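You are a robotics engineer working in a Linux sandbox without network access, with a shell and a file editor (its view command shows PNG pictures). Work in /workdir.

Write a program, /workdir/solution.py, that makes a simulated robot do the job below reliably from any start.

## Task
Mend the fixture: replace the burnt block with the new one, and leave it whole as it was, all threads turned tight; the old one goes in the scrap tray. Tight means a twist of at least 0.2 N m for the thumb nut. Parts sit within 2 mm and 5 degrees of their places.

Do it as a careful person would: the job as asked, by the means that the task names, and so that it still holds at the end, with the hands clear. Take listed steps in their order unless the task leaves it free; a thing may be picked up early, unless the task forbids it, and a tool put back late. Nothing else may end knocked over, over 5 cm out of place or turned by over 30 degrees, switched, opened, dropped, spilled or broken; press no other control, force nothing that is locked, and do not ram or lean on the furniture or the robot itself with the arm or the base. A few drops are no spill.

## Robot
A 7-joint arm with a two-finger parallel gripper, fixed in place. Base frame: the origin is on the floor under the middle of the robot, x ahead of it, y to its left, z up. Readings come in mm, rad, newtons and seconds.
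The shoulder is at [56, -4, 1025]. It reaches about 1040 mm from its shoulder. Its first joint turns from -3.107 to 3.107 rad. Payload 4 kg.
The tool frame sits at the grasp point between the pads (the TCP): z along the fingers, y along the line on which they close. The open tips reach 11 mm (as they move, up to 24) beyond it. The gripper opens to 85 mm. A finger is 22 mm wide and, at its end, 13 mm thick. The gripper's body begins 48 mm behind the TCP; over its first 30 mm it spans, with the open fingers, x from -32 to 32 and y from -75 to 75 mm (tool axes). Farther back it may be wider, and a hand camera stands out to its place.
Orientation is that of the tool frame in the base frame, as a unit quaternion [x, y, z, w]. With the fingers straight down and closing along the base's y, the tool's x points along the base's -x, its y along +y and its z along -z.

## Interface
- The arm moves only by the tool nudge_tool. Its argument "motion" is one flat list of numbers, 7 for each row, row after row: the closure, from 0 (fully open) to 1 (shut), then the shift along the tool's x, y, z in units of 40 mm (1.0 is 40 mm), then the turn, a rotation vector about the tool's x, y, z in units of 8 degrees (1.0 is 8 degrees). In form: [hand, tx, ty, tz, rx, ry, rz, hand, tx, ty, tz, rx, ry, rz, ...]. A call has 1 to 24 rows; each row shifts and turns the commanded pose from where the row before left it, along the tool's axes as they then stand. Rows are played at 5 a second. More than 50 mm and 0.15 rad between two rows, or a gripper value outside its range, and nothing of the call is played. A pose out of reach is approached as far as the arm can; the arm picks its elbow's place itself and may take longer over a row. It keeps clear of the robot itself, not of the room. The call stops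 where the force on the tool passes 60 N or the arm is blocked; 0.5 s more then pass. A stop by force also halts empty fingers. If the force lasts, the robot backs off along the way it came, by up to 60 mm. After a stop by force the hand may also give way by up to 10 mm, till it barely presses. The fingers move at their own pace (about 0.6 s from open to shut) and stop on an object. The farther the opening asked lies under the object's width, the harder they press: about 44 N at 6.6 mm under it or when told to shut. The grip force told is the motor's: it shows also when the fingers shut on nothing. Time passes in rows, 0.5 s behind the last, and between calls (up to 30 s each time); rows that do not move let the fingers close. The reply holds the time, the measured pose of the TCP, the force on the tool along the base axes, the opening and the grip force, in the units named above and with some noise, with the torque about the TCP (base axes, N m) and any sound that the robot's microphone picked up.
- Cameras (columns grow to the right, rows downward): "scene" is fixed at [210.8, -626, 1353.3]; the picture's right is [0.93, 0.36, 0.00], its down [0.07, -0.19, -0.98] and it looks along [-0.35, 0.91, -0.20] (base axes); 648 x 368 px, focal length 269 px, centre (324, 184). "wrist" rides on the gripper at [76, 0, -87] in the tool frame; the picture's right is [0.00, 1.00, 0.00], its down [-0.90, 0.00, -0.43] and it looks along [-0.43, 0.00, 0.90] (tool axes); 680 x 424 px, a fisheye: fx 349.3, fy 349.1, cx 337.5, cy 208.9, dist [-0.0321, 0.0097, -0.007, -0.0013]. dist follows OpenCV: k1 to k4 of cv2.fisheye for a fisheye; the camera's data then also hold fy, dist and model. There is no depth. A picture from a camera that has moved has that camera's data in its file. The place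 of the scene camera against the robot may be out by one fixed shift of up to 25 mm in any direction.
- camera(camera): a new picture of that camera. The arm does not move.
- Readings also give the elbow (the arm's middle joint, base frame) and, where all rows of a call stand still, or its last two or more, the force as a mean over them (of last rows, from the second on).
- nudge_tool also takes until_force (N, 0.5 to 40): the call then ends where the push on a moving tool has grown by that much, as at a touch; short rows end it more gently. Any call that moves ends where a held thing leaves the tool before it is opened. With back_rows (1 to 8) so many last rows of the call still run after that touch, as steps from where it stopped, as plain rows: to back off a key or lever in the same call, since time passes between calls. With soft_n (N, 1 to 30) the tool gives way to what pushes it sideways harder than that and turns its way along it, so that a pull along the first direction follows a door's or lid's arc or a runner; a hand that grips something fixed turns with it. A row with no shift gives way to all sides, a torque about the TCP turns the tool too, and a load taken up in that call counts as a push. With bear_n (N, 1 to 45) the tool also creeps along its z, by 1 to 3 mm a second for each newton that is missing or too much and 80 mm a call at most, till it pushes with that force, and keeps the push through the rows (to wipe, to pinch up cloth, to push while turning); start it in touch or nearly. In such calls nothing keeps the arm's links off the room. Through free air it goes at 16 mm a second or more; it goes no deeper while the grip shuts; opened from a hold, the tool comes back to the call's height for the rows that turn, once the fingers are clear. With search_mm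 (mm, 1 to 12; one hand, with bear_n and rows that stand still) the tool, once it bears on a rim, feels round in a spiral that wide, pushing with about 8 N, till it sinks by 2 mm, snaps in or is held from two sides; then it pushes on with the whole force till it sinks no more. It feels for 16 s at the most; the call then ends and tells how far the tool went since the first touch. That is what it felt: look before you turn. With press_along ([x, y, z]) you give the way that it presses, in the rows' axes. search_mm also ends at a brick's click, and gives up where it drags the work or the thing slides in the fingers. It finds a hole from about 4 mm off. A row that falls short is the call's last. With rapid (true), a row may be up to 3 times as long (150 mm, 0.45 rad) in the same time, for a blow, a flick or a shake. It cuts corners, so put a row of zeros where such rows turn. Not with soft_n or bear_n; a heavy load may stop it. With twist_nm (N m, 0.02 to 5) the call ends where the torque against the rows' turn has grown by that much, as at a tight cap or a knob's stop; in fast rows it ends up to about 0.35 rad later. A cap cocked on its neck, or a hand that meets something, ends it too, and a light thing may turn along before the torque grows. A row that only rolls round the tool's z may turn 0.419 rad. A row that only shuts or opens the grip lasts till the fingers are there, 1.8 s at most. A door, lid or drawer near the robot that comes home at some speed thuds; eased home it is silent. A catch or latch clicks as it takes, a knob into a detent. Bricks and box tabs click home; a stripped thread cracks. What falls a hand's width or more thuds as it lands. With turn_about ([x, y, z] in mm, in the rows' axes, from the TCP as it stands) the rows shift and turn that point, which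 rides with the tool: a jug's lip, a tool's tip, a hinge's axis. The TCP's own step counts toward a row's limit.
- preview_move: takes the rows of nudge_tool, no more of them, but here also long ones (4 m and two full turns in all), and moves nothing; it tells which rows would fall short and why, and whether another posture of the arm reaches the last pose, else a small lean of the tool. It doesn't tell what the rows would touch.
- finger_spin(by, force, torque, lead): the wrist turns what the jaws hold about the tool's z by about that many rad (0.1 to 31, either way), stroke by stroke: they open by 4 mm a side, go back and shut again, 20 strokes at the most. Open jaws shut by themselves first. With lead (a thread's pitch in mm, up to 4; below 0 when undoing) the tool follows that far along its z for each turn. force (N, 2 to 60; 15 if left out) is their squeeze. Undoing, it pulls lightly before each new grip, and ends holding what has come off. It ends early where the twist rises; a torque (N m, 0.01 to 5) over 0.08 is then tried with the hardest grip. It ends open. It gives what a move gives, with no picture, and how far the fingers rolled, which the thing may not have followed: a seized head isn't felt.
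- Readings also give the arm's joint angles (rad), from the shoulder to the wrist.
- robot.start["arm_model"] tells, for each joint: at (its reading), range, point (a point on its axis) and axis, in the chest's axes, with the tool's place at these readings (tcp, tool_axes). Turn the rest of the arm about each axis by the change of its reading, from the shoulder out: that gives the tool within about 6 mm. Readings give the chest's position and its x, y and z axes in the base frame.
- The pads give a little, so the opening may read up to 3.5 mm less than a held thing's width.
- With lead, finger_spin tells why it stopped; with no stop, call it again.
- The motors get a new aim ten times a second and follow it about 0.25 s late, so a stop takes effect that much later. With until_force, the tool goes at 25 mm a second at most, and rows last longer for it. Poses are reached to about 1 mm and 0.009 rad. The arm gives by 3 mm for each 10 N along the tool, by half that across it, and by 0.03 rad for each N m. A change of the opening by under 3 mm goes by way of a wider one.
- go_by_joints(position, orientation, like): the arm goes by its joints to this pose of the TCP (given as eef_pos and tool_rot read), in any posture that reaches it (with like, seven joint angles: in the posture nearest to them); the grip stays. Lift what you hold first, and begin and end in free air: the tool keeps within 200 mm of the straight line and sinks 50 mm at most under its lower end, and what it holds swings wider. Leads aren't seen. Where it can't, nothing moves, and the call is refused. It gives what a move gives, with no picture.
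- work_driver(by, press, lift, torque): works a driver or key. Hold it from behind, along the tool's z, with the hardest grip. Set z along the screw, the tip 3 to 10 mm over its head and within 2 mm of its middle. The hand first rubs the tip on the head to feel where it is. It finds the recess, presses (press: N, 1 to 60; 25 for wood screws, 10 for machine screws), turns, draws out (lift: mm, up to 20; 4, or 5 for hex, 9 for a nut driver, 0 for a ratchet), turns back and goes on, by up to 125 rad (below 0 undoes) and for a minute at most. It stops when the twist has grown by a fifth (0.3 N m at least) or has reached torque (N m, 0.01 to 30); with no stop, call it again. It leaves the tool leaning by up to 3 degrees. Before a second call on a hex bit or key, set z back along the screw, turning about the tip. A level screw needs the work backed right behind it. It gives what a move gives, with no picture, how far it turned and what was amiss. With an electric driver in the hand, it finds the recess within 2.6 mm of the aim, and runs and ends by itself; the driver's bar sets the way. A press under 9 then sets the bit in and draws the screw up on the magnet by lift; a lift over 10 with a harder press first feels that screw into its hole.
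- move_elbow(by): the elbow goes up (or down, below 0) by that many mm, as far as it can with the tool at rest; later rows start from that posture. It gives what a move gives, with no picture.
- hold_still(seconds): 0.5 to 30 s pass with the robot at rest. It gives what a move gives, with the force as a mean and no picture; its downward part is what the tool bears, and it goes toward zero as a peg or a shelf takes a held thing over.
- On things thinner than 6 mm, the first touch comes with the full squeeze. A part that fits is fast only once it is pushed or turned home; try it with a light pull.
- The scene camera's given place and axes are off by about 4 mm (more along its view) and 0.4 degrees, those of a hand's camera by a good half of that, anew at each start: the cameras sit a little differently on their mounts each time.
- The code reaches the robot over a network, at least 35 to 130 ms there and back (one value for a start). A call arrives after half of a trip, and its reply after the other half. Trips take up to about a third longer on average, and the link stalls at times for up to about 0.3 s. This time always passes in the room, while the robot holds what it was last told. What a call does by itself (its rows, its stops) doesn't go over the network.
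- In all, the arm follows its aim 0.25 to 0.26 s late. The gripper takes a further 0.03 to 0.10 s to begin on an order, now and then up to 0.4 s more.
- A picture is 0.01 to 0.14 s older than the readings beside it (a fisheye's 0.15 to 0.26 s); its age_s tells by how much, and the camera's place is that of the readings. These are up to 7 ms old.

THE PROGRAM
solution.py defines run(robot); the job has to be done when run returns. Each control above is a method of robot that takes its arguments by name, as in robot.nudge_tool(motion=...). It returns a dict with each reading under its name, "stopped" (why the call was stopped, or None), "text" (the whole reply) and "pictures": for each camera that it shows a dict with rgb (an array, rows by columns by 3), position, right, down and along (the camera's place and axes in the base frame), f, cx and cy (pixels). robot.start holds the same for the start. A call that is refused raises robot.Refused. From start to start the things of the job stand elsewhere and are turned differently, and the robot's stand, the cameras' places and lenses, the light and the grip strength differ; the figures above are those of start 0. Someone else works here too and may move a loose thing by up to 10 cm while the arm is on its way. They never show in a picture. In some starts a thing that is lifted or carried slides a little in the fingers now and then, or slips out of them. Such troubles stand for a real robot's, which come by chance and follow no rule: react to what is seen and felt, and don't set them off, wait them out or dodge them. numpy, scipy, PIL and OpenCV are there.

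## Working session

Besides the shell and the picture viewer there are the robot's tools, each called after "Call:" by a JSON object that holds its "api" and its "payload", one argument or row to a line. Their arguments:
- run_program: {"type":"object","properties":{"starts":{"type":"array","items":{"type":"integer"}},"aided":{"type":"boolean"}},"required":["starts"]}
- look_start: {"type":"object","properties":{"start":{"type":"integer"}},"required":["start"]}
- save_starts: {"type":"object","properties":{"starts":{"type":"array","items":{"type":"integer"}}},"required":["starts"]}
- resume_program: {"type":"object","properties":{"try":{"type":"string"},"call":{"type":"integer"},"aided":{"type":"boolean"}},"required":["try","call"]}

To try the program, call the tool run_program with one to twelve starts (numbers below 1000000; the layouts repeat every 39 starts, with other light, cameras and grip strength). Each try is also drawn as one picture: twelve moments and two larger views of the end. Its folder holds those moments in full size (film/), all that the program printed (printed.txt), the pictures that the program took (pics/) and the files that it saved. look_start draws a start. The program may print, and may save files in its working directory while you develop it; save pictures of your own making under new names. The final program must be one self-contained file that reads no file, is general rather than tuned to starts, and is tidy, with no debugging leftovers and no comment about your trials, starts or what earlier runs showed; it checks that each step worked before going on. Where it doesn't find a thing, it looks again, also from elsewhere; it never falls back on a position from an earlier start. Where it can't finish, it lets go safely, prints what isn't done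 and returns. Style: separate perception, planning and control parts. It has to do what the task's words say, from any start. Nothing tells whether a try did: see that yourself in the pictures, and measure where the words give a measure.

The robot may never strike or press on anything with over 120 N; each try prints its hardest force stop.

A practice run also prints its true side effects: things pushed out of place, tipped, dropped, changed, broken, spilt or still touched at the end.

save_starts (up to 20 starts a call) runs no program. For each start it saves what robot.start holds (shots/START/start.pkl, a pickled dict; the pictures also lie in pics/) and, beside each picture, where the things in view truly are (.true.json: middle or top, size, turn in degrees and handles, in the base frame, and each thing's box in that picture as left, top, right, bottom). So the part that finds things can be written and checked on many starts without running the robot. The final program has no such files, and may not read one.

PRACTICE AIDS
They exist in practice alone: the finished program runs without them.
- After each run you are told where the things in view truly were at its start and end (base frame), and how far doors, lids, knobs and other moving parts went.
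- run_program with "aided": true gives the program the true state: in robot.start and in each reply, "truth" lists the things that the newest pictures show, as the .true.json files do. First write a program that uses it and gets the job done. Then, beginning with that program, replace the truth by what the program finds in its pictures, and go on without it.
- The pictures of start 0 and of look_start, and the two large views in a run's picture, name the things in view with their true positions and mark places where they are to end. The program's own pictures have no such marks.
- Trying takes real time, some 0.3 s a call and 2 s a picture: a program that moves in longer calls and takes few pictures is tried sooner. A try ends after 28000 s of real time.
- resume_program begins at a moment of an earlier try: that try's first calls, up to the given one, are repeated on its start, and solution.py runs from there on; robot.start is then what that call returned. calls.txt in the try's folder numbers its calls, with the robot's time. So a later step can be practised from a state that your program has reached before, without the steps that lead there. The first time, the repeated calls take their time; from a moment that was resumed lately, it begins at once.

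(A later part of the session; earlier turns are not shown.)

```bash
cd /workdir; cat src/35_parts.py src/40_planning.py src/50_control.py
```

```text
def outline_kernel(outline, yaw, scale):
    """A filter that rewards colour inside a turned rectangle and punishes it in a band round it."""
    half, band = np.array(outline) / 2, 9.0
    reach = int(np.linalg.norm(half + band) / scale) + 1
    x, y = np.meshgrid(*[np.arange(-reach, reach + 1) * scale] * 2)
    beyond = np.maximum(np.abs(x * np.cos(yaw) + y * np.sin(yaw)) - half[0],
                        np.abs(y * np.cos(yaw) - x * np.sin(yaw)) - half[1])
    inner, outer = beyond < 0, (beyond > 3) & (beyond < band)
    return (inner / inner.sum() - 0.7 * outer / outer.sum()).astype(np.float32)


def colour_patches(view, kind, floor, middle, radius):
    """Level poses on the floor, near the middle, where a patch has the kind's colour and outline."""
    scale = 3.0 if kind is TRAY else 1.5
    steps = np.arange(-radius, radius + 1, scale)
    x, y = np.meshgrid(middle[0] + steps, middle[1] + steps)
    pixels = view.project(np.dstack([x, y, np.full_like(x, floor + kind.seen_at)]))
    top_view = sample(view.mask(kind.colour), pixels) * view.inside(pixels)
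    yaws = np.arange(0, max(kind.symmetry, 0.01), 7.5 * DEG)
    scores = np.array([cv2.filter2D(top_view, -1, outline_kernel(kind.outline, yaw, scale),
                                    borderType=cv2.BORDER_CONSTANT) for yaw in yaws])
    best, found = scores.max(0), []
    while best.max() > 0.35 and len(found) < 4:
        at = np.unravel_index(best.argmax(), best.shape)
        found.append(level(x[at], y[at], floor, yaws[scores[:, at[0], at[1]].argmax()]))
        best[np.hypot(x - x[at], y - y[at]) < 0.8 * min(kind.outline)] = 0
    return found


def find_tray(view, floor, middle, radius, things):
    """The tray's pose: a yellow patch of its size that is yellow all along the inside of its rim."""
    inner = np.vstack([edge[0] for edge in rectangle(-48, 48, -62, 62, TRAY_RIM, 8)])
    patches = colour_patches(view, TRAY, floor, middle, radius)
    return next((patch for patch in patches if view.share(YELLOW, apply(patch, inner), things) > 0.85), None)


def filled_area(view, tray):
    """How many square mm of the tray's floor a dark thing covers."""
    points = np.array([(x, y, TRAY_FLOOR + 8) for x in range(-50, 51, 2) for y in range(-64, 65, 2)])
    points = apply(tray, points)
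    return 4 * view.sees(points).sum() * (1 - view.share(YELLOW, points))


def fit_resting(views, kind, guess, others=()):
    """The best pose near a guess that keeps its height and slope, and its edge support."""
    doubt = (4, 4, 0.3, 0.003, 0.003, 0.1 if kind.symmetry else 1e-4)
    starts = [(0, 0), (2.5, 0), (-2.5, 0), (0, 2.5), (0, -2.5)]
    fits = [fit_pose(views, kind.shape, shifted(guess, (x, y, 0)), doubt, others) for x, y in starts]
    return max(fits, key=lambda fit: fit[1])


def slid(grip, x):
    """A held part's pose in the tool frame after a shift and a turn about the middle of the grip."""
    middle = pose((0, 0, FINGER_REACH - 6))
    return middle @ nudged(inverse(middle) @ grip, np.array(x, float))


def fit_held(view, kind, grip, reaches=(4, 3, 2, 2)):
    """The held part's pose in the tool frame, near the given one, and its edge support."""
    doubt = np.array([0.6, 0.5, 3.0, 0.005, 0.02, 0.01])
    x, support = fit_edges([view], kind.shape, lambda x, v: inverse(v.camera) @ v.tool @ slid(grip, x),
                           doubt, reaches)
    return slid(grip, x), support


def find_grip(view, kind, grip):
    """The pose to which a held part has slid or swung between the pads, and its edge support."""
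    def best(starts):
        return max((fit_held(view, kind, start) for start in starts), key=lambda fit: fit[1])

    found = best(slid(grip, (0, 0, z, 0, 0, 0)) for z in (0, 2, -2, 4, 6, 8))
    if found[1] > 0.7:
        return found
    starts = [slid(grip, (x, 0, z, 0, swing * DEG, 0))
              for x in range(-8, 9, 2) for z in (-3, 0, 3, 6, 9, 12) for swing in range(-30, 31, 6)]
    starts.sort(key=lambda start: -fit_held(view, kind, start, (3,))[1])
    wider = best(starts[:8])
    return wider if wider[1] > found[1] + 0.12 else found
# ----------------------------------------------------------------------------------------------
# Planning
# ----------------------------------------------------------------------------------------------

SWEEP = 135 * DEG
BEARING_LIMIT = 150 * DEG


def tool_down(place, camera_heading, lean=0.0):
    """The tool pointing down, its camera on the side given; with lean the fingers swing that way."""
    return level(*place, camera_heading) @ pose(turn=(np.pi, 0, 0)) @ pose(turn=(0, lean, 0))


class Reach:
    """Which poses the arm can take, judged from its model."""

    def __init__(self, start):
        model = start["arm_model"]
        joints = np.array(model["point"])
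        self.shoulder = np.array(start["chest position"]) + [*joints[0, :2], joints[1, 2]]
        self.length = np.linalg.norm(joints[3] - joints[1]) + np.linalg.norm(joints[5] - joints[3]) - 8
        self.hand = np.linalg.norm(joints[5] - model["tcp"])

    def outward(self, place):
        return heading(place - self.shoulder)

    def bearing(self, tool):
        """Where the camera stands, counted from straight outward; the wrist ends near a half turn."""
        return wrap(heading(tool[:3, 0]) - self.outward(tool[:3, 3]))

    def allows(self, tool):
        return np.linalg.norm(apply(tool, (0, 0, -self.hand)) - self.shoulder) <= self.length

    def leaned(self, tool):
        """The pose, leaned toward the robot about the fingertips as far as the reach demands."""
        tips = apply(tool, (0, 0, FINGER_REACH))
        axis = unit(np.cross(tips - self.shoulder, UP))
        for angle in np.arange(0, 45, 0.5) * DEG:
            turned = pose(tips, axis * angle) @ shifted(tool, -tips)
            if self.allows(turned):
                break
        return turned


def grasps(kind, place, floor, reach, bearing):
    """The ways to grip a part as (tool pose, width), with the bearing to aim for if it is round."""
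    tips = max(place[2, 3] + kind.tips, floor + 1.5)
    point = np.r_[apply(place, (0, 0, max(kind.tips, 0) + 3))[:2], tips + FINGER_REACH]
    if not kind.symmetry:
        ways = [(reach.outward(point) + bearing + k * 15 * DEG, kind.widths[0]) for k in range(-6, 7)]
    else:
        ways = [(heading(place[:3, 0]) + k * np.pi / 2 + half, width)
                for k, width in enumerate(kind.widths) for half in (0, np.pi)]
    tools = [(tool_down(point, way), width) for way, width in ways]
    return [(reach.leaned(tool), width) for tool, width in tools if abs(reach.bearing(tool)) < BEARING_LIMIT]


def finger_room(tool, gap, obstacles):
    """The least distance, up to 10 mm, from the open fingers to the obstacles."""
    points = [(x, side * (gap / 2 + y), FINGER_REACH - back) for x in (-11, 0, 11) for side in (-1, 1)
              for y, back in ((0, 0), (6, 0), (FINGER_THICKNESS, 0), (16, 12), (22, 26))]
    points = apply(tool, points)
    room = 10.0
    for shape, place in obstacles:
        local = apply(inverse(place), points)
        for normals, offsets in shape.solids:
            room = min(room, (local @ normals.T - offsets).max(1).min())
    return room


def squared_up(kind, grip):
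    """A part's pose in the tool frame once the pads have brought it to their middle and their planes."""
    across = grip[1, :3] * (np.abs(grip[1, :3]) == np.abs(grip[1, :3]).max() if kind.symmetry else [1, 1, 0])
    turn = np.cross(grip[:3, :3] @ unit(across), (0, 1, 0))
    grip = slid(grip, (0, 0, 0, *turn))
    return shifted(grip, (0, -apply(grip, (0, 0, kind.top / 2))[1], 0))


def equal_places(kind, place):
    """The poses in which a part looks and works as it does in this one."""
    step = kind.symmetry or 10 * DEG
    return [place @ level(0, 0, 0, yaw) for yaw in np.arange(0, 2 * np.pi - 0.01, step)]


# ----------------------------------------------------------------------------------------------
# Control
# ----------------------------------------------------------------------------------------------

FULL_GAP = 85.0
GIVE = np.array([0.15, 0.15, 0.3])


class Unfinished(Exception):
    """The job cannot go on."""


class Stopped(Unfinished):
    """A move ended early or a step did not work out; it may be tried again."""


class Arm:
    """Moves the tool, always starting from its measured pose."""

    def __init__(self, robot):
        self.robot, self.reading = robot, robot.start
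        self.reach = Reach(robot.start)
        self.closure = 0.0
        self.mount_error = np.eye(4)

    @property
    def tool(self):
        return pose(self.reading["eef_pos"], Rotation.from_quat(self.reading["tool_rot"]).as_matrix())

    @property
    def gap(self):
        return self.reading["finger_gap"]

    @property
    def bearing(self):
        last_joint = self.reading["joint angles"][6]
        return last_joint + wrap(self.reach.bearing(self.tool) - last_joint)

    def holds(self, width):
        return abs(self.gap - width) < 4.5 and self.reading["grip_force"] > 5

    def row(self, shift=(0, 0, 0), turn=(0, 0, 0)):
        return [self.closure, *(np.asarray(shift) / 40), *(np.asarray(turn) / (8 * DEG))]

    def rows_between(self, start, goal, step):
        turn = rotvec(inverse(start) @ goal)
        way = goal[:3, 3] - start[:3, 3]
        count = int(max(np.linalg.norm(way) / step, np.linalg.norm(turn) / 0.14)) + 1
        axes = [start[:3, :3] @ pose(turn=turn * k / count)[:3, :3] for k in range(count)]
        return [self.row(now.T @ way / count, turn / count) for now in axes]

    def rows_to_roll(self, angle, rise=0.0, step=0.41):
        """Rows that turn the tool anticlockwise, seen from above, while it rises."""
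        count = int(abs(angle) / step) + 1
        return [self.row((0, 0, -rise / count), (0, 0, -angle / count))] * count

    def play(self, rows, **options):
        """Plays the rows and tells whether they ran to their end."""
        for first in range(0, len(rows), 24):
            motion = [float(value) for row in rows[first:first + 24] for value in row]
            self.reading = self.robot.nudge_tool(motion=motion, **options)
            if self.reading["stopped"] or "out of reach" in self.reading["text"]:
                return False
        return True

    def move(self, goal, step=40.0, **options):
        """A straight move, after a roll the way round that the wrist allows."""
        roll = self.reach.bearing(goal) - self.bearing
        roll = roll if abs(roll) > 0.4 else 0.0
        rows = self.rows_to_roll(roll) if roll else []
        return self.play(rows + self.rows_between(self.tool @ level(0, 0, 0, -roll), goal, step), **options)

    def travel(self, goal, clear_height, step=40.0):
        """Goes to the goal by way of a height at which nothing is in the way."""
        now = self.tool
        if apart(now, goal) > 6 or np.linalg.norm(rotvec(inverse(now) @ goal)) > 0.1:
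            if now[2, 3] < clear_height - 2:
                self.move(self.reach.leaned(shifted(now, (clear_height - now[2, 3]) * UP)), step)
            if goal[2, 3] < clear_height - 2:
                self.arrive(self.reach.leaned(shifted(goal, (clear_height - goal[2, 3]) * UP)), step)
        self.arrive(goal, step)

    def arrive(self, goal, step):
        if not self.move(goal, step) or np.linalg.norm(self.tool[:3, 3] - goal[:3, 3]) > 8:
            raise Stopped(self.reading["stopped"] or "the arm fell short of its aim")

    def trim(self, goal, tolerance, tries=8):
        """Takes out what is left of a move's error, in steps smaller than that error."""
        for _ in range(tries):
            error = inverse(self.tool) @ goal
            shift, turn = error[:3, 3], rotvec(error)
            there = np.hypot(*shift[:2]) < tolerance and abs(shift[2]) < 1 and np.linalg.norm(turn) < 0.008
            if there or np.linalg.norm(self.reading["wrist_force"]) > 6:
                return
            self.play([self.row(0.7 * shift, 0.7 * turn), self.row()])

    def go_vertically(self, rise, force, step):
        """Moves up or down till the force is felt; tells whether the whole way was free."""
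        now = self.tool
        return self.play(self.rows_between(now, shifted(now, rise * UP), step), until_force=force)

    def feel_for_hole(self):
        down = self.tool[:3, :3].T @ -UP
        self.play([self.row()] * 2, bear_n=8.0, search_mm=4.0, press_along=[float(x) for x in down])
        self.ease()

    def ease(self):
        """Gives way to what is left of a load on the tool."""
        for _ in range(3):
            force = self.tool[:3, :3].T @ self.reading["wrist_force"]
            if np.linalg.norm(force) > 4:
                self.play([self.row(0.8 * GIVE * force), self.row()])

    def ask_gap(self, gap):
        """Sets the opening that the next rows ask for."""
        self.closure = float(np.clip(1 - gap / FULL_GAP, 0, 1))

    def set_gap(self, gap):
        self.ask_gap(gap)
        self.play([self.row()])

    def look(self):
        """A view from the hand camera, taken once the joints have come to rest."""
        for _ in range(6):
            before = np.array(self.reading["joint angles"])
            self.reading = self.robot.hold_still(seconds=0.5)
            if np.abs(self.reading["joint angles"] - before).max() < 0.0025:
                break
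        picture = self.robot.camera(camera="wrist")["pictures"]["wrist"]
        return View(picture, self.tool, self.gap, self.mount_error)
```

```bash
cd /workdir; cat src/60_job.py; cat build.py; cat dev/use.py; cat dev/edit.py dev/events.py
```

```text
# ----------------------------------------------------------------------------------------------
# The job
# ----------------------------------------------------------------------------------------------

GOOD_FIT = 0.55
TRIES = 6
NUT_GAP = 34.5
SEAT_TWIST, FINAL_TWIST, PROOF_TWIST = 0.18, 0.70, 0.35


class Part:
    def __init__(self, name, kind, place=None):
        self.name, self.kind, self.place = name, kind, place


class Job:
    def __init__(self, robot):
        self.arm = Arm(robot)
        self.reach = self.arm.reach
        self.fixture = None
        self.nuts = {-1: Part("left thumb nut", NUT), 1: Part("right thumb nut", NUT)}
        self.plate = Part("clamp plate", PLATE)
        self.old_block = Part("burnt block", OLD_BLOCK)
        self.new_block = Part("new block", NEW_BLOCK)
        self.tray = Part("scrap tray", TRAY)
        self.held, self.width, self.grip = None, 0.0, None

    def steps(self):
        """The steps of the job in their order, each with what it achieves."""
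        steps = [("find the fixture, the new block and the tray", self.survey)]
        steps += [(f"take off the {nut.name}", lambda s=side: self.take_nut_off(s)) for side, nut in self.nuts.items()]
        steps += [("take off the clamp plate", lambda: self.put(self.plate, self.on_fixture(0, 50, GUIDE_TOP))),
                  ("put the burnt block in the scrap tray", self.scrap),
                  ("put the new block on its pins", lambda: self.put(self.new_block, self.fixture, PIN_TOP)),
                  ("put the clamp plate back", lambda: self.put(self.plate, self.on_fixture(0, 0, PLATE_Z),
                                                                STUD_TOP - PLATE_Z))]
        steps += [(f"screw on the {nut.name}", lambda s=side: self.put_nut_on(s)) for side, nut in self.nuts.items()]
        steps += [(f"tighten the {nut.name}", lambda s=side: self.tighten(s)) for side, nut in self.nuts.items()]
        return steps + [("confirm that all parts are in their places", self.inspect)]

    # Places

    def on_fixture(self, x, y, z):
        return self.fixture @ pose((x, y, z))

    def nut_seat(self, side, rise=0.0):
        return self.on_fixture(side * STUD_X, 0, NUT_Z + rise)

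    @property
    def deck(self):
        return self.fixture[2, 3]

    @property
    def bench(self):
        return self.deck - DECK_HEIGHT

    def over_deck(self, place):
        x, y, _ = apply(inverse(self.fixture), place[:3, 3])
        return DECK[0] < x < DECK[1] and DECK[2] < y < DECK[3]

    def over_tray(self, place, margin=0.0):
        if self.tray.place is None:
            return False
        local = apply(inverse(self.tray.place), place[:3, 3])
        return np.all(np.abs(local[:2]) < np.array(TRAY.outline) / 2 + margin)

    def floor_under(self, place):
        return self.deck if self.over_deck(place) else self.bench + TRAY_FLOOR * self.over_tray(place)

    def clear_height(self):
        """The tool's height at which the fingers and what they hold pass over the fixture."""
        below = FINGER_REACH if self.held is None else max(FINGER_REACH, self.grip[2, 3])
        return self.deck + NUT_Z + NUT.top + 5 + below

    def things(self, but=None):
        """The shapes that are known to lie about, with their poses."""
        parts = [*self.nuts.values(), self.plate, self.old_block, self.new_block]
        things = [(p.kind.shape, p.place) for p in parts if p not in (but, self.held) and p.place is not None]
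        things.append((Shape([], [box(*DECK, -DECK_HEIGHT, 0)]), self.fixture))
        if self.tray.place is not None:
            walls = [box(x - 2, x + 2, -75, 75, 0, TRAY_RIM) for x in (-58, 58)]
            walls += [box(-60, 60, y - 2, y + 2, 0, TRAY_RIM) for y in (-73, 73)]
            things.append((Shape([], walls), self.tray.place))
        return things

    def in_hand(self):
        return [] if self.held is None else [(self.held.kind.shape, self.arm.tool @ self.grip)]

    # Looking

    def look_at(self, point, bearing, height, back=30.0, lean=0.0):
        """A view of the point from above, the tool so far over it and back from it."""
        way = self.reach.outward(point) + bearing
        place = point + height * UP - back * np.array([np.cos(way), np.sin(way), 0])
        self.arm.travel(self.reach.leaned(tool_down(place, way, lean)), self.clear_height())
        return self.arm.look()

    def look_outward(self, azimuth, radius, height):
        place = np.r_[self.reach.shoulder[:2] + radius * np.array([np.cos(azimuth), np.sin(azimuth)]), height]
        now = self.arm.tool
        if now[2, 3] < height - 5:
            self.arm.move(self.reach.leaned(shifted(now, (height - now[2, 3]) * UP)))
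        goal = tool_down(place, azimuth, 32 * DEG)
        for _ in range(4):
            swing = wrap(azimuth - self.reach.outward(self.arm.tool[:3, 3]))
            back = swing - np.clip(swing, -60 * DEG, 60 * DEG)
            self.arm.move(level(*self.reach.shoulder, -back) @ shifted(goal, -self.reach.shoulder))
            if back == 0:
                break
        return self.arm.look()

    def search_fixture(self):
        """Looks round from high up till two views from different places agree on the fixture."""
        height = max(self.arm.tool[2, 3], self.reach.shoulder[2] + 75)
        view = self.arm.look()
        found = find_fixture(view)
        rows, columns = np.nonzero(view.mask(BLUE) * (view.hsv[..., 1] > 0.35))
        if found:
            hint = found[0][:3, 3]
        elif len(rows) > 200:
            hint = view.camera[:3, 3] + 450 * view.ray((np.median(columns), np.median(rows)))
        else:
            hint = self.arm.tool[:3, 3]
        for radius in (430, 330, 530):
            for offset in (0, 35, -35, 70, -70, 105, -105):
                azimuth = np.clip(self.reach.outward(hint) + offset * DEG, -140 * DEG, 140 * DEG)
                for first in find_fixture(self.look_outward(azimuth, radius, height)):
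                    azimuth = self.reach.outward(first[:3, 3]) - 10 * DEG
                    view = self.look_outward(azimuth, radius + 20, height)
                    for second in find_fixture(view):
                        if np.linalg.norm(first[:3, 3] - second[:3, 3]) < 12:
                            return second, view
        raise Unfinished("the fixture was not found")

    def survey(self):
        self.fixture, overview = self.search_fixture()
        for _ in range(3):
            middle = apply(self.fixture, (0, 50, 0))
            views = [self.look_at(middle, bearing * DEG, height, back, lean * DEG) for bearing, height, back, lean in
                     ((0, 170, 30, 0), (-110, 90, 5, 0), (0, 90, 0, 0), (0, 80, 60, 25), (80, 80, 35, 25), (80, 90, 5, 0))]
            self.fixture, self.arm.mount_error, support = calibrate(views, self.fixture)
            note("calibrated", support, self.fixture[:3, 3], heading(self.fixture[:3, 0]) / DEG, self.arm.mount_error[:3, 3], rotvec(self.arm.mount_error) / DEG)
            if support > 0.8:
                break
        else:
            raise Unfinished("the fixture could not be measured")
        for side, nut in self.nuts.items():
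            nut.place = self.nut_seat(side)
        self.plate.place, self.old_block.place = self.on_fixture(0, 0, PLATE_Z), self.fixture
        overview.camera = overview.stated @ self.arm.mount_error
        for part in (self.tray, self.new_block):
            part.place = self.spot(part, overview, self.fixture[:3, 3], 520)
            if part.place is None:
                self.search(part)

    def spot(self, part, view, middle, radius):
        """The pose at which the view shows the part lying within the radius, or None."""
        kind, others, found = part.kind, self.things(but=part), []
        if kind is TRAY:
            return find_tray(view, self.bench, middle, radius, others + self.in_hand())
        if part.place is not None:
            found.append(fit_resting([view], kind, part.place, others))
            if found[0][1] > 0.8:
                note("spot", part.name, "as expected", found[0][1], self.describe(found[0][0]))
                return found[0][0]
        for floor in (self.bench, self.deck):
            for patch in colour_patches(view, kind, floor, middle, radius):
                if self.plausible(part, patch, view):
                    found.append(fit_resting([view], kind, patch, others))
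        note("spot", part.name, [(round(s, 2), self.describe(p)) for p, s in found])
        place, support = max(found, key=lambda fit: fit[1], default=(None, 0))
        return place if support > GOOD_FIT else None

    def plausible(self, part, place, view):
        """Whether a patch lies on the deck or the bench, and is not the part's twin."""
        if abs(self.floor_under(place) - place[2, 3]) > 1 or self.over_tray(place, 8):
            return False
        if any(twin is not part and twin.kind is part.kind and twin.place is not None and apart(twin.place, place) < 15
               for twin in self.nuts.values()):
            return False
        around = apply(place, circle((0, 0, 0), max(part.kind.outline) / 2 + 12, 24)[0])
        return self.over_deck(place) or view.share(TEAL, around) > 0.3

    def search(self, part):
        """Looks for a part from over its last place, then from all round the fixture."""
        middle = apply(self.fixture, (0, 50, 0))
        looks = [(middle, bearing * DEG, 160, 20, 35 * DEG) for bearing in (-90, 0, 90)]
        looks += [(middle, bearing * DEG, 200, 0, 0) for bearing in (0, -100)]
        if part.place is not None:
            looks = [(np.r_[part.place[:2, 3], self.deck], 0, 110, 40, 10 * DEG)] + looks
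        for look in looks:
            view = self.look_at(*look)
            place = self.spot(part, view, look[0], 520)
            if place is not None:
                part.place = place
                return
        raise Unfinished(f"the {part.name} was not found")

    def describe(self, place):  # dev
        local = inverse(self.fixture) @ place  # dev
        return f"({local[0, 3]:.1f},{local[1, 3]:.1f},{local[2, 3]:.1f} yaw {heading(local[:3, 0]) / DEG:.1f} tilt {min(tilt(local), np.pi - tilt(local)) / DEG:.1f})"  # dev

    # Picking and placing

    def plan_grasp(self, part):
        """The grip with room for the fingers that asks the least of the wrist."""
        others = self.things(but=part)

        def cost(way):
            tool, width = way
            turn = abs(self.reach.bearing(tool) - self.arm.bearing)
            return -min(finger_room(tool, width + 11, others), 4) + 0.2 * turn + 1.5 * (width != part.kind.widths[0])

        return min(grasps(part.kind, part.place, self.floor_under(part.place), self.reach, 0.0), key=cost)

    def pick(self, part):
        """Finds the part from just above it, grips it and lifts it."""
        arm = self.arm
        for _ in range(TRIES):
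            tool, width = self.plan_grasp(part)
            arm.ask_gap(width + 11)
            over = max(part.place[2, 3] + part.kind.top + 10 + FINGER_REACH, self.clear_height())
            arm.travel(self.reach.leaned(shifted(tool, (over - tool[2, 3]) * UP)), self.clear_height())
            expected, place = part.place, self.spot(part, arm.look(), part.place[:3, 3], 130)
            if place is None:
                self.search(part)
                continue
            part.place = place
            if apart(place, expected) < 4:
                break
        else:
            raise Unfinished(f"the {part.name} could not be made out from near by")
        tool, width = self.plan_grasp(part)
        above = part.place[2, 3] + part.kind.top + 4 + FINGER_REACH - tool[2, 3]
        arm.travel(shifted(tool, above * UP), arm.tool[2, 3])
        arm.trim(shifted(tool, above * UP), 0.7)
        if not arm.move(tool, 4, until_force=6):
            raise Stopped(f"the fingers met something beside the {part.name}")
        arm.trim(tool, 0.5, 4)
        arm.set_gap(0)
        note("pick", part.name, self.describe(arm.tool), arm.gap, arm.reading["grip_force"])
        if not arm.holds(width):
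            raise Stopped(f"the {part.name} is not between the fingers")
        self.take(part, width, inverse(arm.tool) @ part.place)
        if not arm.go_vertically(part.kind.top + 14 if part is self.plate else 12, 20, 4):
            raise Stopped(f"the {part.name} did not come up")

    def take(self, part, width, grip):
        self.held, self.width, self.grip = part, width, squared_up(part.kind, grip)

    def check_grip(self):
        """Measures how the part lies in the fingers."""
        view = self.arm.look()
        if not self.arm.holds(self.width):
            raise Stopped(f"the {self.held.name} left the fingers")
        before = self.grip  # dev
        self.grip, support = find_grip(view, self.held.kind, self.grip)
        note("grip", self.held.name, support, self.grip[:3, 3], self.grip[:3, 3] - before[:3, 3], rotvec(self.grip @ inverse(before)) / DEG)

    def tool_for(self, place):
        """The tool pose that brings the held part to the place, with the least turn of the wrist."""
        tools = [equal @ inverse(self.grip) for equal in equal_places(self.held.kind, place)]
        tools = [tool for tool in tools if abs(self.reach.bearing(tool)) < BEARING_LIMIT]
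        return min(tools, key=lambda tool: abs(self.reach.bearing(tool) - self.arm.bearing))

    def set_down(self, place, entry):
        """Lowers the held part to the place; entry is how far above it the pins or studs begin."""
        arm = self.arm

        def aim(height):
            return self.reach.leaned(self.tool_for(shifted(place, height * UP)))

        def height():
            return (arm.tool @ self.grip)[2, 3] - place[2, 3]

        def lower():
            arm.go_vertically(-height() - 6, 5, 1.5)
            self.check_grip()
            note("lowered", self.describe(arm.tool @ self.grip), arm.reading["wrist_force"])

        arm.travel(aim(max(entry + 12, 16)), self.clear_height(), 25)
        self.check_grip()
        if arm.move(aim(entry + 3), 3, until_force=5) and entry:
            arm.trim(aim(entry + 3), 0.35)
        note("hover", self.describe(arm.tool @ self.grip), arm.reading["wrist_force"])
        lower()
        if entry and height() > 2.2:
            arm.feel_for_hole()
            note("felt", self.describe(arm.tool @ self.grip), arm.reading["wrist_force"])
            lower()
        if height() > (3.0 if entry else 6.0):
            raise Stopped(f"the {self.held.name} did not go down")

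    def release(self):
        """Opens the fingers a little and notes where the part was left."""
        part, self.held = self.held, None
        part.place = self.arm.tool @ self.grip
        self.arm.set_gap(self.width + 9)

    def withdraw(self):
        now = self.arm.tool
        if now[2, 3] < self.clear_height():
            self.arm.move(self.reach.leaned(shifted(now, (self.clear_height() - now[2, 3]) * UP)), 15)

    def recover(self):
        """After a step that failed: notes whether the part is still held, and backs off upward."""
        self.arm.reading = self.arm.robot.hold_still(seconds=0.5)
        if self.held is not None and not self.arm.holds(self.width):
            fallen = self.arm.tool @ self.grip
            self.held.place = level(*fallen[:2, 3], self.floor_under(fallen), heading(fallen[:3, 0]))
            self.held = None
        if self.held is None:
            self.arm.set_gap(max(self.arm.gap, self.width + 9))
        self.withdraw()

    def persist(self, attempt, failure):
        """Repeats an attempt till it reports success; after a mishap the hand is first taken clear."""
        for _ in range(TRIES):
            try:
                if attempt():
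                    return
            except Stopped as mishap:
                note("MISHAP", mishap, self.arm.reading["text"])
                self.recover()
        raise Unfinished(failure)

    def put(self, part, place, entry=0.0):
        """Brings a part to a place and sees that it lies there."""
        def attempt():
            if self.held is not part:
                self.pick(part)
            self.set_down(place, entry)
            self.release()
            self.withdraw()
            part.place = level(*part.place[:2, 3], place[2, 3], heading(part.place[:3, 0]))
            seen = self.spot(part, self.arm.look(), place[:3, 3], 130)
            part.place = part.place if seen is None else seen
            return seen is not None and apart(seen, place) < (1.8 if entry else 6)

        self.persist(attempt, f"the {part.name} could not be put in its place")

    def scrap(self):
        """Lays the burnt block in the tray, wherever that stands by then."""
        block = self.old_block

        def attempt():
            if self.held is not block:
                self.pick(block)
            self.look_for_tray()
            yaw = heading((self.arm.tool @ self.grip)[:3, 0])
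            self.set_down(level(*self.tray.place[:2, 3], self.bench + TRAY_FLOOR, yaw), 0.0)
            self.release()
            self.withdraw()
            return self.scrapped()

        self.persist(attempt, "the burnt block could not be laid in the tray")

    def scrapped(self):
        area = filled_area(self.look_for_tray(), self.tray.place)
        note("in the tray", area)
        return area > 400

    def look_for_tray(self):
        """A view of the tray from above, after following it to where it now stands."""
        for _ in range(3):
            middle = np.r_[self.tray.place[:2, 3], self.deck]
            view = self.look_at(middle, self.arm.bearing, self.clear_height() - self.deck + 35, 35)
            place = self.spot(self.tray, view, middle, 220)
            note("tray", place is not None and self.describe(place))
            if place is None:
                self.search(self.tray)
                continue
            moved, self.tray.place = apart(place, self.tray.place), place
            if moved < 25:
                return view
        raise Stopped("the scrap tray could not be made out from near by")

    # The thumb nuts

    def grip_nut(self, side, bearing):
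        """Shuts the fingers on a nut on its stud, true to the stud's axis."""
        arm, point = self.arm, apply(self.nuts[side].place, (0, 0, NUT.tips + FINGER_REACH))
        tool = self.reach.leaned(tool_down(point, self.reach.outward(point) + bearing))
        arm.ask_gap(NUT_GAP)
        if apart(arm.tool, tool) > 4 or arm.tool[2, 3] > tool[2, 3] + 8:
            above = shifted(tool, (NUT.top - NUT.tips + 5) * UP)
            arm.travel(above, self.clear_height())
            arm.trim(above, 0.8)
            if not arm.move(tool, 4, until_force=6):
                raise Stopped("the fingers met something beside the nut")
        else:
            arm.play([arm.row()] + arm.rows_to_roll(self.reach.bearing(tool) - arm.bearing) + [arm.row()])
        arm.trim(tool, 0.6, 4)
        arm.set_gap(0)
        if not arm.holds(NUT.widths[0]):
            raise Stopped(f"the {self.nuts[side].name} is not between the fingers")

    def turn_nut(self, side, angle, step=0.41, press=0.0, **options):
        """Turns the gripped nut, following its thread; tells whether the twist ended the turn."""
        arm, before = self.arm, self.arm.bearing
        rows = [arm.row((0, 0, press))] if press else []
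        arm.play(rows + arm.rows_to_roll(angle, angle * PITCH / (2 * np.pi), step), **options)
        rise = self.rise(side) + (arm.bearing - before) * PITCH / (2 * np.pi)
        self.nuts[side].place = self.nut_seat(side, np.clip(rise, 0, THREAD_LENGTH))
        note("turn", round((arm.bearing - before) / DEG), bool(arm.reading["stopped"]), self.describe(arm.tool), arm.reading["wrist_force"], arm.reading["moment"], arm.reading["grip_force"])
        return "torque" in (arm.reading["stopped"] or "")

    def rise(self, side):
        """How far up its thread a nut is reckoned to be."""
        return self.nuts[side].place[2, 3] - self.nut_seat(side)[2, 3]

    def take_nut_off(self, side):
        nut = self.nuts[side]

        def attempt():
            for _ in range(14):
                self.grip_nut(side, -SWEEP)
                gripped = inverse(self.arm.tool) @ nut.place
                self.turn_nut(side, 2 * SWEEP)
                if self.rise(side) > THREAD_LENGTH - 0.3 and self.arm.go_vertically(4, 4, 1):
                    self.take(nut, NUT.widths[0], gripped)
                    return True
            raise Unfinished(f"the {nut.name} does not come off")

        self.persist(attempt, f"the {nut.name} could not be unscrewed")
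        self.put(nut, self.on_fixture(side * 36, 88, 0))

    def put_nut_on(self, side):
        nut = self.nuts[side]

        def attempt():
            for _ in range(16):
                self.grip_nut(side, SWEEP)
                press = 1.5 * (self.rise(side) > THREAD_LENGTH - 1.2 * PITCH)
                if self.turn_nut(side, -2 * SWEEP, press=press, twist_nm=SEAT_TWIST) and self.rise(side) < 1.5:
                    return True
            raise Unfinished(f"the {nut.name} does not run down its thread")

        start = self.nut_seat(side, THREAD_LENGTH)
        self.put(nut, start, STUD_TOP - NUT_Z - THREAD_LENGTH)
        nut.place = start
        self.persist(attempt, f"the {nut.name} could not be screwed on")
        nut.place = self.nut_seat(side)
        self.arm.set_gap(NUT_GAP)

    def tighten(self, side):
        """Turns the nut finger-tight, then proves with a fresh grip that it resists a set twist."""
        def attempt():
            for angle, twist in ((50, FINAL_TWIST), (30, FINAL_TWIST), (20, PROOF_TWIST)):
                self.grip_nut(side, 30 * DEG)
                resisted = self.turn_nut(side, -angle * DEG, 2.5 * DEG, twist_nm=twist)
            return resisted

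        self.persist(attempt, f"the {self.nuts[side].name} does not get tight")
        self.arm.set_gap(NUT_GAP)

    def inspect(self):
        """Sees that the burnt block is in the tray, the new one under the plate and the nuts down."""
        self.withdraw()
        if not self.scrapped():
            raise Unfinished("the burnt block is not in the tray")
        views = [self.look_at(self.fixture[:3, 3], bearing * DEG, 100, 30, 15 * DEG) for bearing in (-40, 50)]
        seats = [(self.plate, self.on_fixture(0, 0, PLATE_Z))] + [(n, self.nut_seat(s)) for s, n in self.nuts.items()]
        for part, seat in seats:
            seen, support = fit_pose(views, part.kind.shape, seat, (2, 2, 2, 0.02, 0.02, 0.02), self.things(part))
            note("final", part.name, support, self.describe(seen))
            if support < GOOD_FIT or np.linalg.norm(seen[:3, 3] - seat[:3, 3]) > 2:
                raise Unfinished(f"the {part.name} is not seen in its place")
        note("orange", [view.share(ORANGE, apply(self.fixture, circle((0, 0, 19), 7, 16)[0])) for view in views])
        if max(view.share(ORANGE, apply(self.fixture, circle((0, 0, 19), 7, 16)[0])) for view in views) < 0.5:
            raise Unfinished("the new block is not seen in the plate's window")

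    def let_go(self):
        """Sets down whatever is held where the hand is, and takes the hand away."""
        arm = self.arm
        if self.held is not None and arm.holds(self.width):
            arm.go_vertically(self.bench - 3 - (arm.tool @ self.grip)[2, 3], 4, 2)
        self.held = None
        arm.set_gap(min(arm.gap + 9, FULL_GAP))
        if self.fixture is not None:
            self.withdraw()


def run(robot):
    job = Job(robot)
    steps = job.steps()
    for index, (_, step) in enumerate(steps):
        note("STEP", steps[index][0], job.arm.reading["t"])
        try:
            step()
        except (Unfinished, robot.Refused) as trouble:
            job.let_go()
            print(f"Stopped: {trouble}. Not done: {'; '.join(name for name, _ in steps[index:])}.")
            return
    print("The fixture is mended.")
import sys,glob,re
src=''.join(open(f).read() for f in sorted(glob.glob('/workdir/src/*.py')))
if 'final' in sys.argv:
    lines=[l for l in src.split('\n') if not re.match(r'\s*note\(',l) and not l.endswith('# dev')]
    src=re.sub(r'\n\n\n+(    )',r'\n\n\1','\n'.join(lines))
else:
    src+=open('/workdir/dev/harness.py').read()
    for extra in sys.argv[1:]: src+=open(extra).read()
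compile(src,'solution.py','exec'); open('/workdir/solution.py','w').write(src); print(len(src.split('\n')),'lines')
import glob,pickle,sys,re,json
for _f in sorted(glob.glob('/workdir/src/*.py')): exec(open(_f).read())
np.set_printoptions(suppress=True,linewidth=170,precision=2)
def note(*a): print(*a)
def oldview(f,err=np.eye(4)):
    L=pickle.load(open(f,'rb')); l=L['last']
    v=View(L['pictures']['wrist'],pose(l['eef_pos'],Rotation.from_quat(l['tool_rot']).as_matrix()),l['finger_gap'],err); v.truth=L.get('truth'); return v
def overlay(v,things,s=3,margin=15,size=None):
    im=cv2.resize(v.rgb[...,::-1].astype(np.uint8),None,fx=s,fy=s,interpolation=cv2.INTER_CUBIC); allp=[]
    for sh,pl in things:
        P=apply(pl,sh.points); ok=edges_in_sight(v,sh,pl,things); uv=v.project(P); allp.append(uv)
        for p in uv[ok]: cv2.circle(im,tuple(np.round((p+0.5)*s-0.5).astype(int).tolist()),1,(0,255,0),-1)
    if margin is None: return im
    a=np.vstack(allp); lo=np.maximum(a.min(0)-margin,0); hi=np.minimum(a.max(0)+margin,[680,424])
    c=im[int(lo[1]*s):int(hi[1]*s),int(lo[0]*s):int(hi[0]*s)]
    return c if c.size else im[:10,:10]
def sheet(ims,cols,out='/tmp/a.png'):
    h=max(i.shape[0] for i in ims); w=max(i.shape[1] for i in ims)
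    o=np.zeros(((len(ims)+cols-1)//cols*h,cols*w,3),np.uint8)
    for i,im in enumerate(ims): o[i//cols*h:i//cols*h+im.shape[0], i%cols*w:i%cols*w+im.shape[1]]=im
    cv2.imwrite(out,o)
def exactF(c):
    U=np.array([1,-1,0])/2**.5; V=np.array([1,1,0])/2**.5; c=np.array(c,float)
    p=(round((c@U+130)/50)*50-130)*U+(round((c@V-523)/50)*50+523)*V
    return level(p[0],p[1],785,-45*DEG)
def readlog(run):
    out=[]; f=open(f'/workdir/runs/{run}/log.pkl','rb')
    while True:
        try: out.append(pickle.load(f))
        except Exception: return out
def pic_of(r):
    p=dict(r['pictures']['wrist']); p['rgb']=cv2.imdecode(p['rgb'],1); return p
def calib_of(run):
    l=[x for x in open(f'/workdir/runs/{run}/notes.txt') if 'calibrated' in x][-1]
    a=[float(x) for x in re.findall(r'-?\d+\.\d*',l.split('calibrated')[1])]
    return level(*a[1:4],a[4]*DEG),pose(a[5:8],np.array(a[8:11])*DEG)
def views_of(run):
    L=readlog(run); F,E=calib_of(run); out={}
    for i,(n,k,r) in enumerate(L):
        if n=='camera':
            l=next(x[2] for x in L[i::-1] if 'eef_pos' in x[2])
            out[i]=View(pic_of(r),pose(l['eef_pos'],Rotation.from_quat(l['tool_rot']).as_matrix()),l['finger_gap'],E); out[i].gap=l['finger_gap']
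    return F,out
from scipy.optimize import least_squares
def dimfit(make,m0,items,reaches=(3,2,2),free=None):
    """items: (view, pose, doubt6, others). make(m)->Shape with fixed sample count"""
    m=np.array(m0,float); X=[np.zeros(6) for _ in items]
    for reach in reaches:
        sh=make(m); obs=[]
        for (v,pl,db,oth),x in zip(items,X):
            p=nudged(pl,x); seen=edges_in_sight(v,sh,p,oth); ic=inverse(v.camera)@p
            px,n=edge_normals(v,ic,sh.points[seen],sh.tangents[seen]); off,c=nearest_edges(v,px,n,reach); ok=c>10
            obs.append((np.nonzero(seen)[0][ok],(px+off[:,None]*n)[ok],n[ok]))
        for _ in range(3):
            P=make(m).points; Pd=[make(m+1e-3*e).points for e in np.eye(len(m))]; N=len(m)+6*len(items); A=np.zeros((N,N)); b=np.zeros(N); R=[]
            for k,((v,pl,db,oth),(idx,q,n)) in enumerate(zip(items,obs)):
                f=lambda P,x:((v.project(apply(nudged(pl,x),P[idx]))-q)*n).sum(1)
                r=f(P,X[k]); J=np.array([(f(p,X[k])-r)/1e-3 for p in Pd]+[(f(P,X[k]+1e-5*e)-r)/1e-5 for e in np.eye(6)]).T
                w=1/(1+(r/(0.25*reach))**2); ii=np.r_[np.arange(len(m)),len(m)+6*k+np.arange(6)]
                A[np.ix_(ii,ii)]+=J.T@(J*w[:,None]); b[ii]+=J.T@(w*r); R.append((idx,r))
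            pr=np.r_[np.full(len(m),1/4.),np.concatenate([1/np.array(i[2],float)**2 for i in items])]
            d=-np.linalg.solve(A+np.diag(pr),b+pr*np.r_[m-m0,np.concatenate(X)]); m+=d[:len(m)]; X=[x+e for x,e in zip(X,d[len(m):].reshape(-1,6))]
    return m,X,R
def crop(v,p,r=70,s=4):
    uv=v.project(np.array([p]))[0]; x,y=np.clip(uv.astype(int),-100,780)
    im=v.rgb[...,::-1].astype(np.uint8); im=cv2.copyMakeBorder(im,500,500,500,500,cv2.BORDER_CONSTANT)
    return cv2.resize(im[y+500-r:y+500+r,x+500-r:x+500+r],None,fx=s,fy=s,interpolation=cv2.INTER_CUBIC)
def sub(f,a,b,n=1):
    f='/workdir/src/'+f; s=open(f).read(); assert s.count(a)>=1,(f,a); open(f,'w').write(s.replace(a,b) if n==0 else s.replace(a,b,n))
def between(f,a,b,new):
    f='/workdir/src/'+f; s=open(f).read(); i=s.index(a); j=s.index(b,i+1) if b else len(s); open(f,'w').write(s[:i]+new+s[j:])
import re,glob,sys,numpy as np
for run in sorted(glob.glob(f'/workdir/runs/{sys.argv[1]}_*')):
    out=[]
    for l in open(run+'/notes.txt'):
        m=re.match(r'\[(\d+)\] grip (.*?) ([\d.]+) \[(.*?)\] \[(.*?)\] \[(.*?)\]',l)
        if m:
            d=np.array(m[5].split(),float); r=np.array(m[6].split(),float)
            if abs(d[2])>1.7 or abs(d[0])>1.3 or abs(r[1])>2.5 or float(m[3])<0.55: out.append(f"[{m[1]}]{m[2][:7]} {m[3]} dx{d[0]:.1f} dz{d[2]:.1f} sw{r[1]:.1f}")
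        elif 'MISHAP' in l or 'ODD' in l: out.append(l.split(' t:')[0].strip()[:110])
        elif 'lifted' in l: out.append('L')
        elif 'STOPPED' in l and 'it sank' not in l: out.append(l.strip().split(';')[0][:90])
        elif 'KEYS' in l and 'since the first' not in l: out.append(l.strip()[:90])
    print(run.split('start')[1],'; '.join(out))
```

```bash
cd /workdir; cat dev/harness.py; cat dev/p_slide.py; ls runs | tail -30
```

```text
# ---- development harness
import pickle as _pickle
_LOG = None
def note(*a):
    def f(x):
        if isinstance(x, np.ndarray): return np.array2string(x, precision=2, suppress_small=True)
        if isinstance(x, float): return f"{x:.2f}"
        return str(x).replace("\n", " | ").split("| joint angles")[0] if isinstance(x, str) else str(x)
    if _LOG: print(f"[{_LOG.n}]", *map(f, a), file=_LOG.txt, flush=True)
class _Tap:
    def __init__(s, robot):
        s.r = robot; s.start = robot.start; s.Refused = robot.Refused; s.n = 0
        s.txt = open("notes.txt", "w"); s.f = open("log.pkl", "wb"); s.keep("start", {}, robot.start)
    def keep(s, name, k, r):
        r = dict(r)
        if r.get("pictures"):
            r["pictures"] = {c: {**p, "rgb": cv2.imencode(".png", p["rgb"])[1]} for c, p in r["pictures"].items()}
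        _pickle.dump((name, k, r), s.f); s.f.flush()
    def __getattr__(s, name):
        def call(**k):
            r = getattr(s.r, name)(**k); s.n += 1; s.keep(name, k, r)
            odd = [x for x in r if x not in _USUAL and not x.startswith("stopped in")]
            if odd: note("KEYS", {x: r[x] for x in odd})
            if r.get("stopped") and "as much as was asked" not in r["stopped"] and "amount asked" not in r["stopped"]: note("STOPPED", r["stopped"])
            return r
        return call
_USUAL = {'stopped','text','t','eef_pos','tool_rot','wrist_force','mean force','moment','finger_gap','grip_force','joint angles','elbow',"joints allow a turn about the tool's z of",'chest position','chest axes','truth','pictures','taken'}
_run = run
def run(robot):
    global _LOG
    _LOG = _Tap(robot)
    _run(_LOG)

def _run(robot):
    job=Job(robot); arm=job.arm
    job.survey(); b=job.new_block; home=b.place
    for k in range(10):
        try:
            job.pick(b); note("lifted",arm.reading["t"]); job.check_grip()
            arm.arrive(job.reach.leaned(shifted(arm.tool,(0,0,45))),25); job.check_grip()
            t=arm.tool; arm.arrive(job.reach.leaned(shifted(t,(-40,0,0))),25); arm.arrive(t,25)
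            job.set_down(home,0); job.release(); job.withdraw(); b.place=home
        except Stopped as e:
            note("MISHAP",e,arm.reading["t"]); job.recover(); arm.look()
    job.let_go()
012_start50
013_start35
013_start40
013_start42
013_start44
013_start48
013_start50
014_start40
015_start35
015_start40
015_start50
016_start35
016_start50
017_start47
017_start48
017_start55
017_start56
017_start57
017_start59
017_start66
017_start69
017_start70
017_start71
017_start75
017_start83
018_start47
018_start48
018_start50
018_start66
018_start75
```

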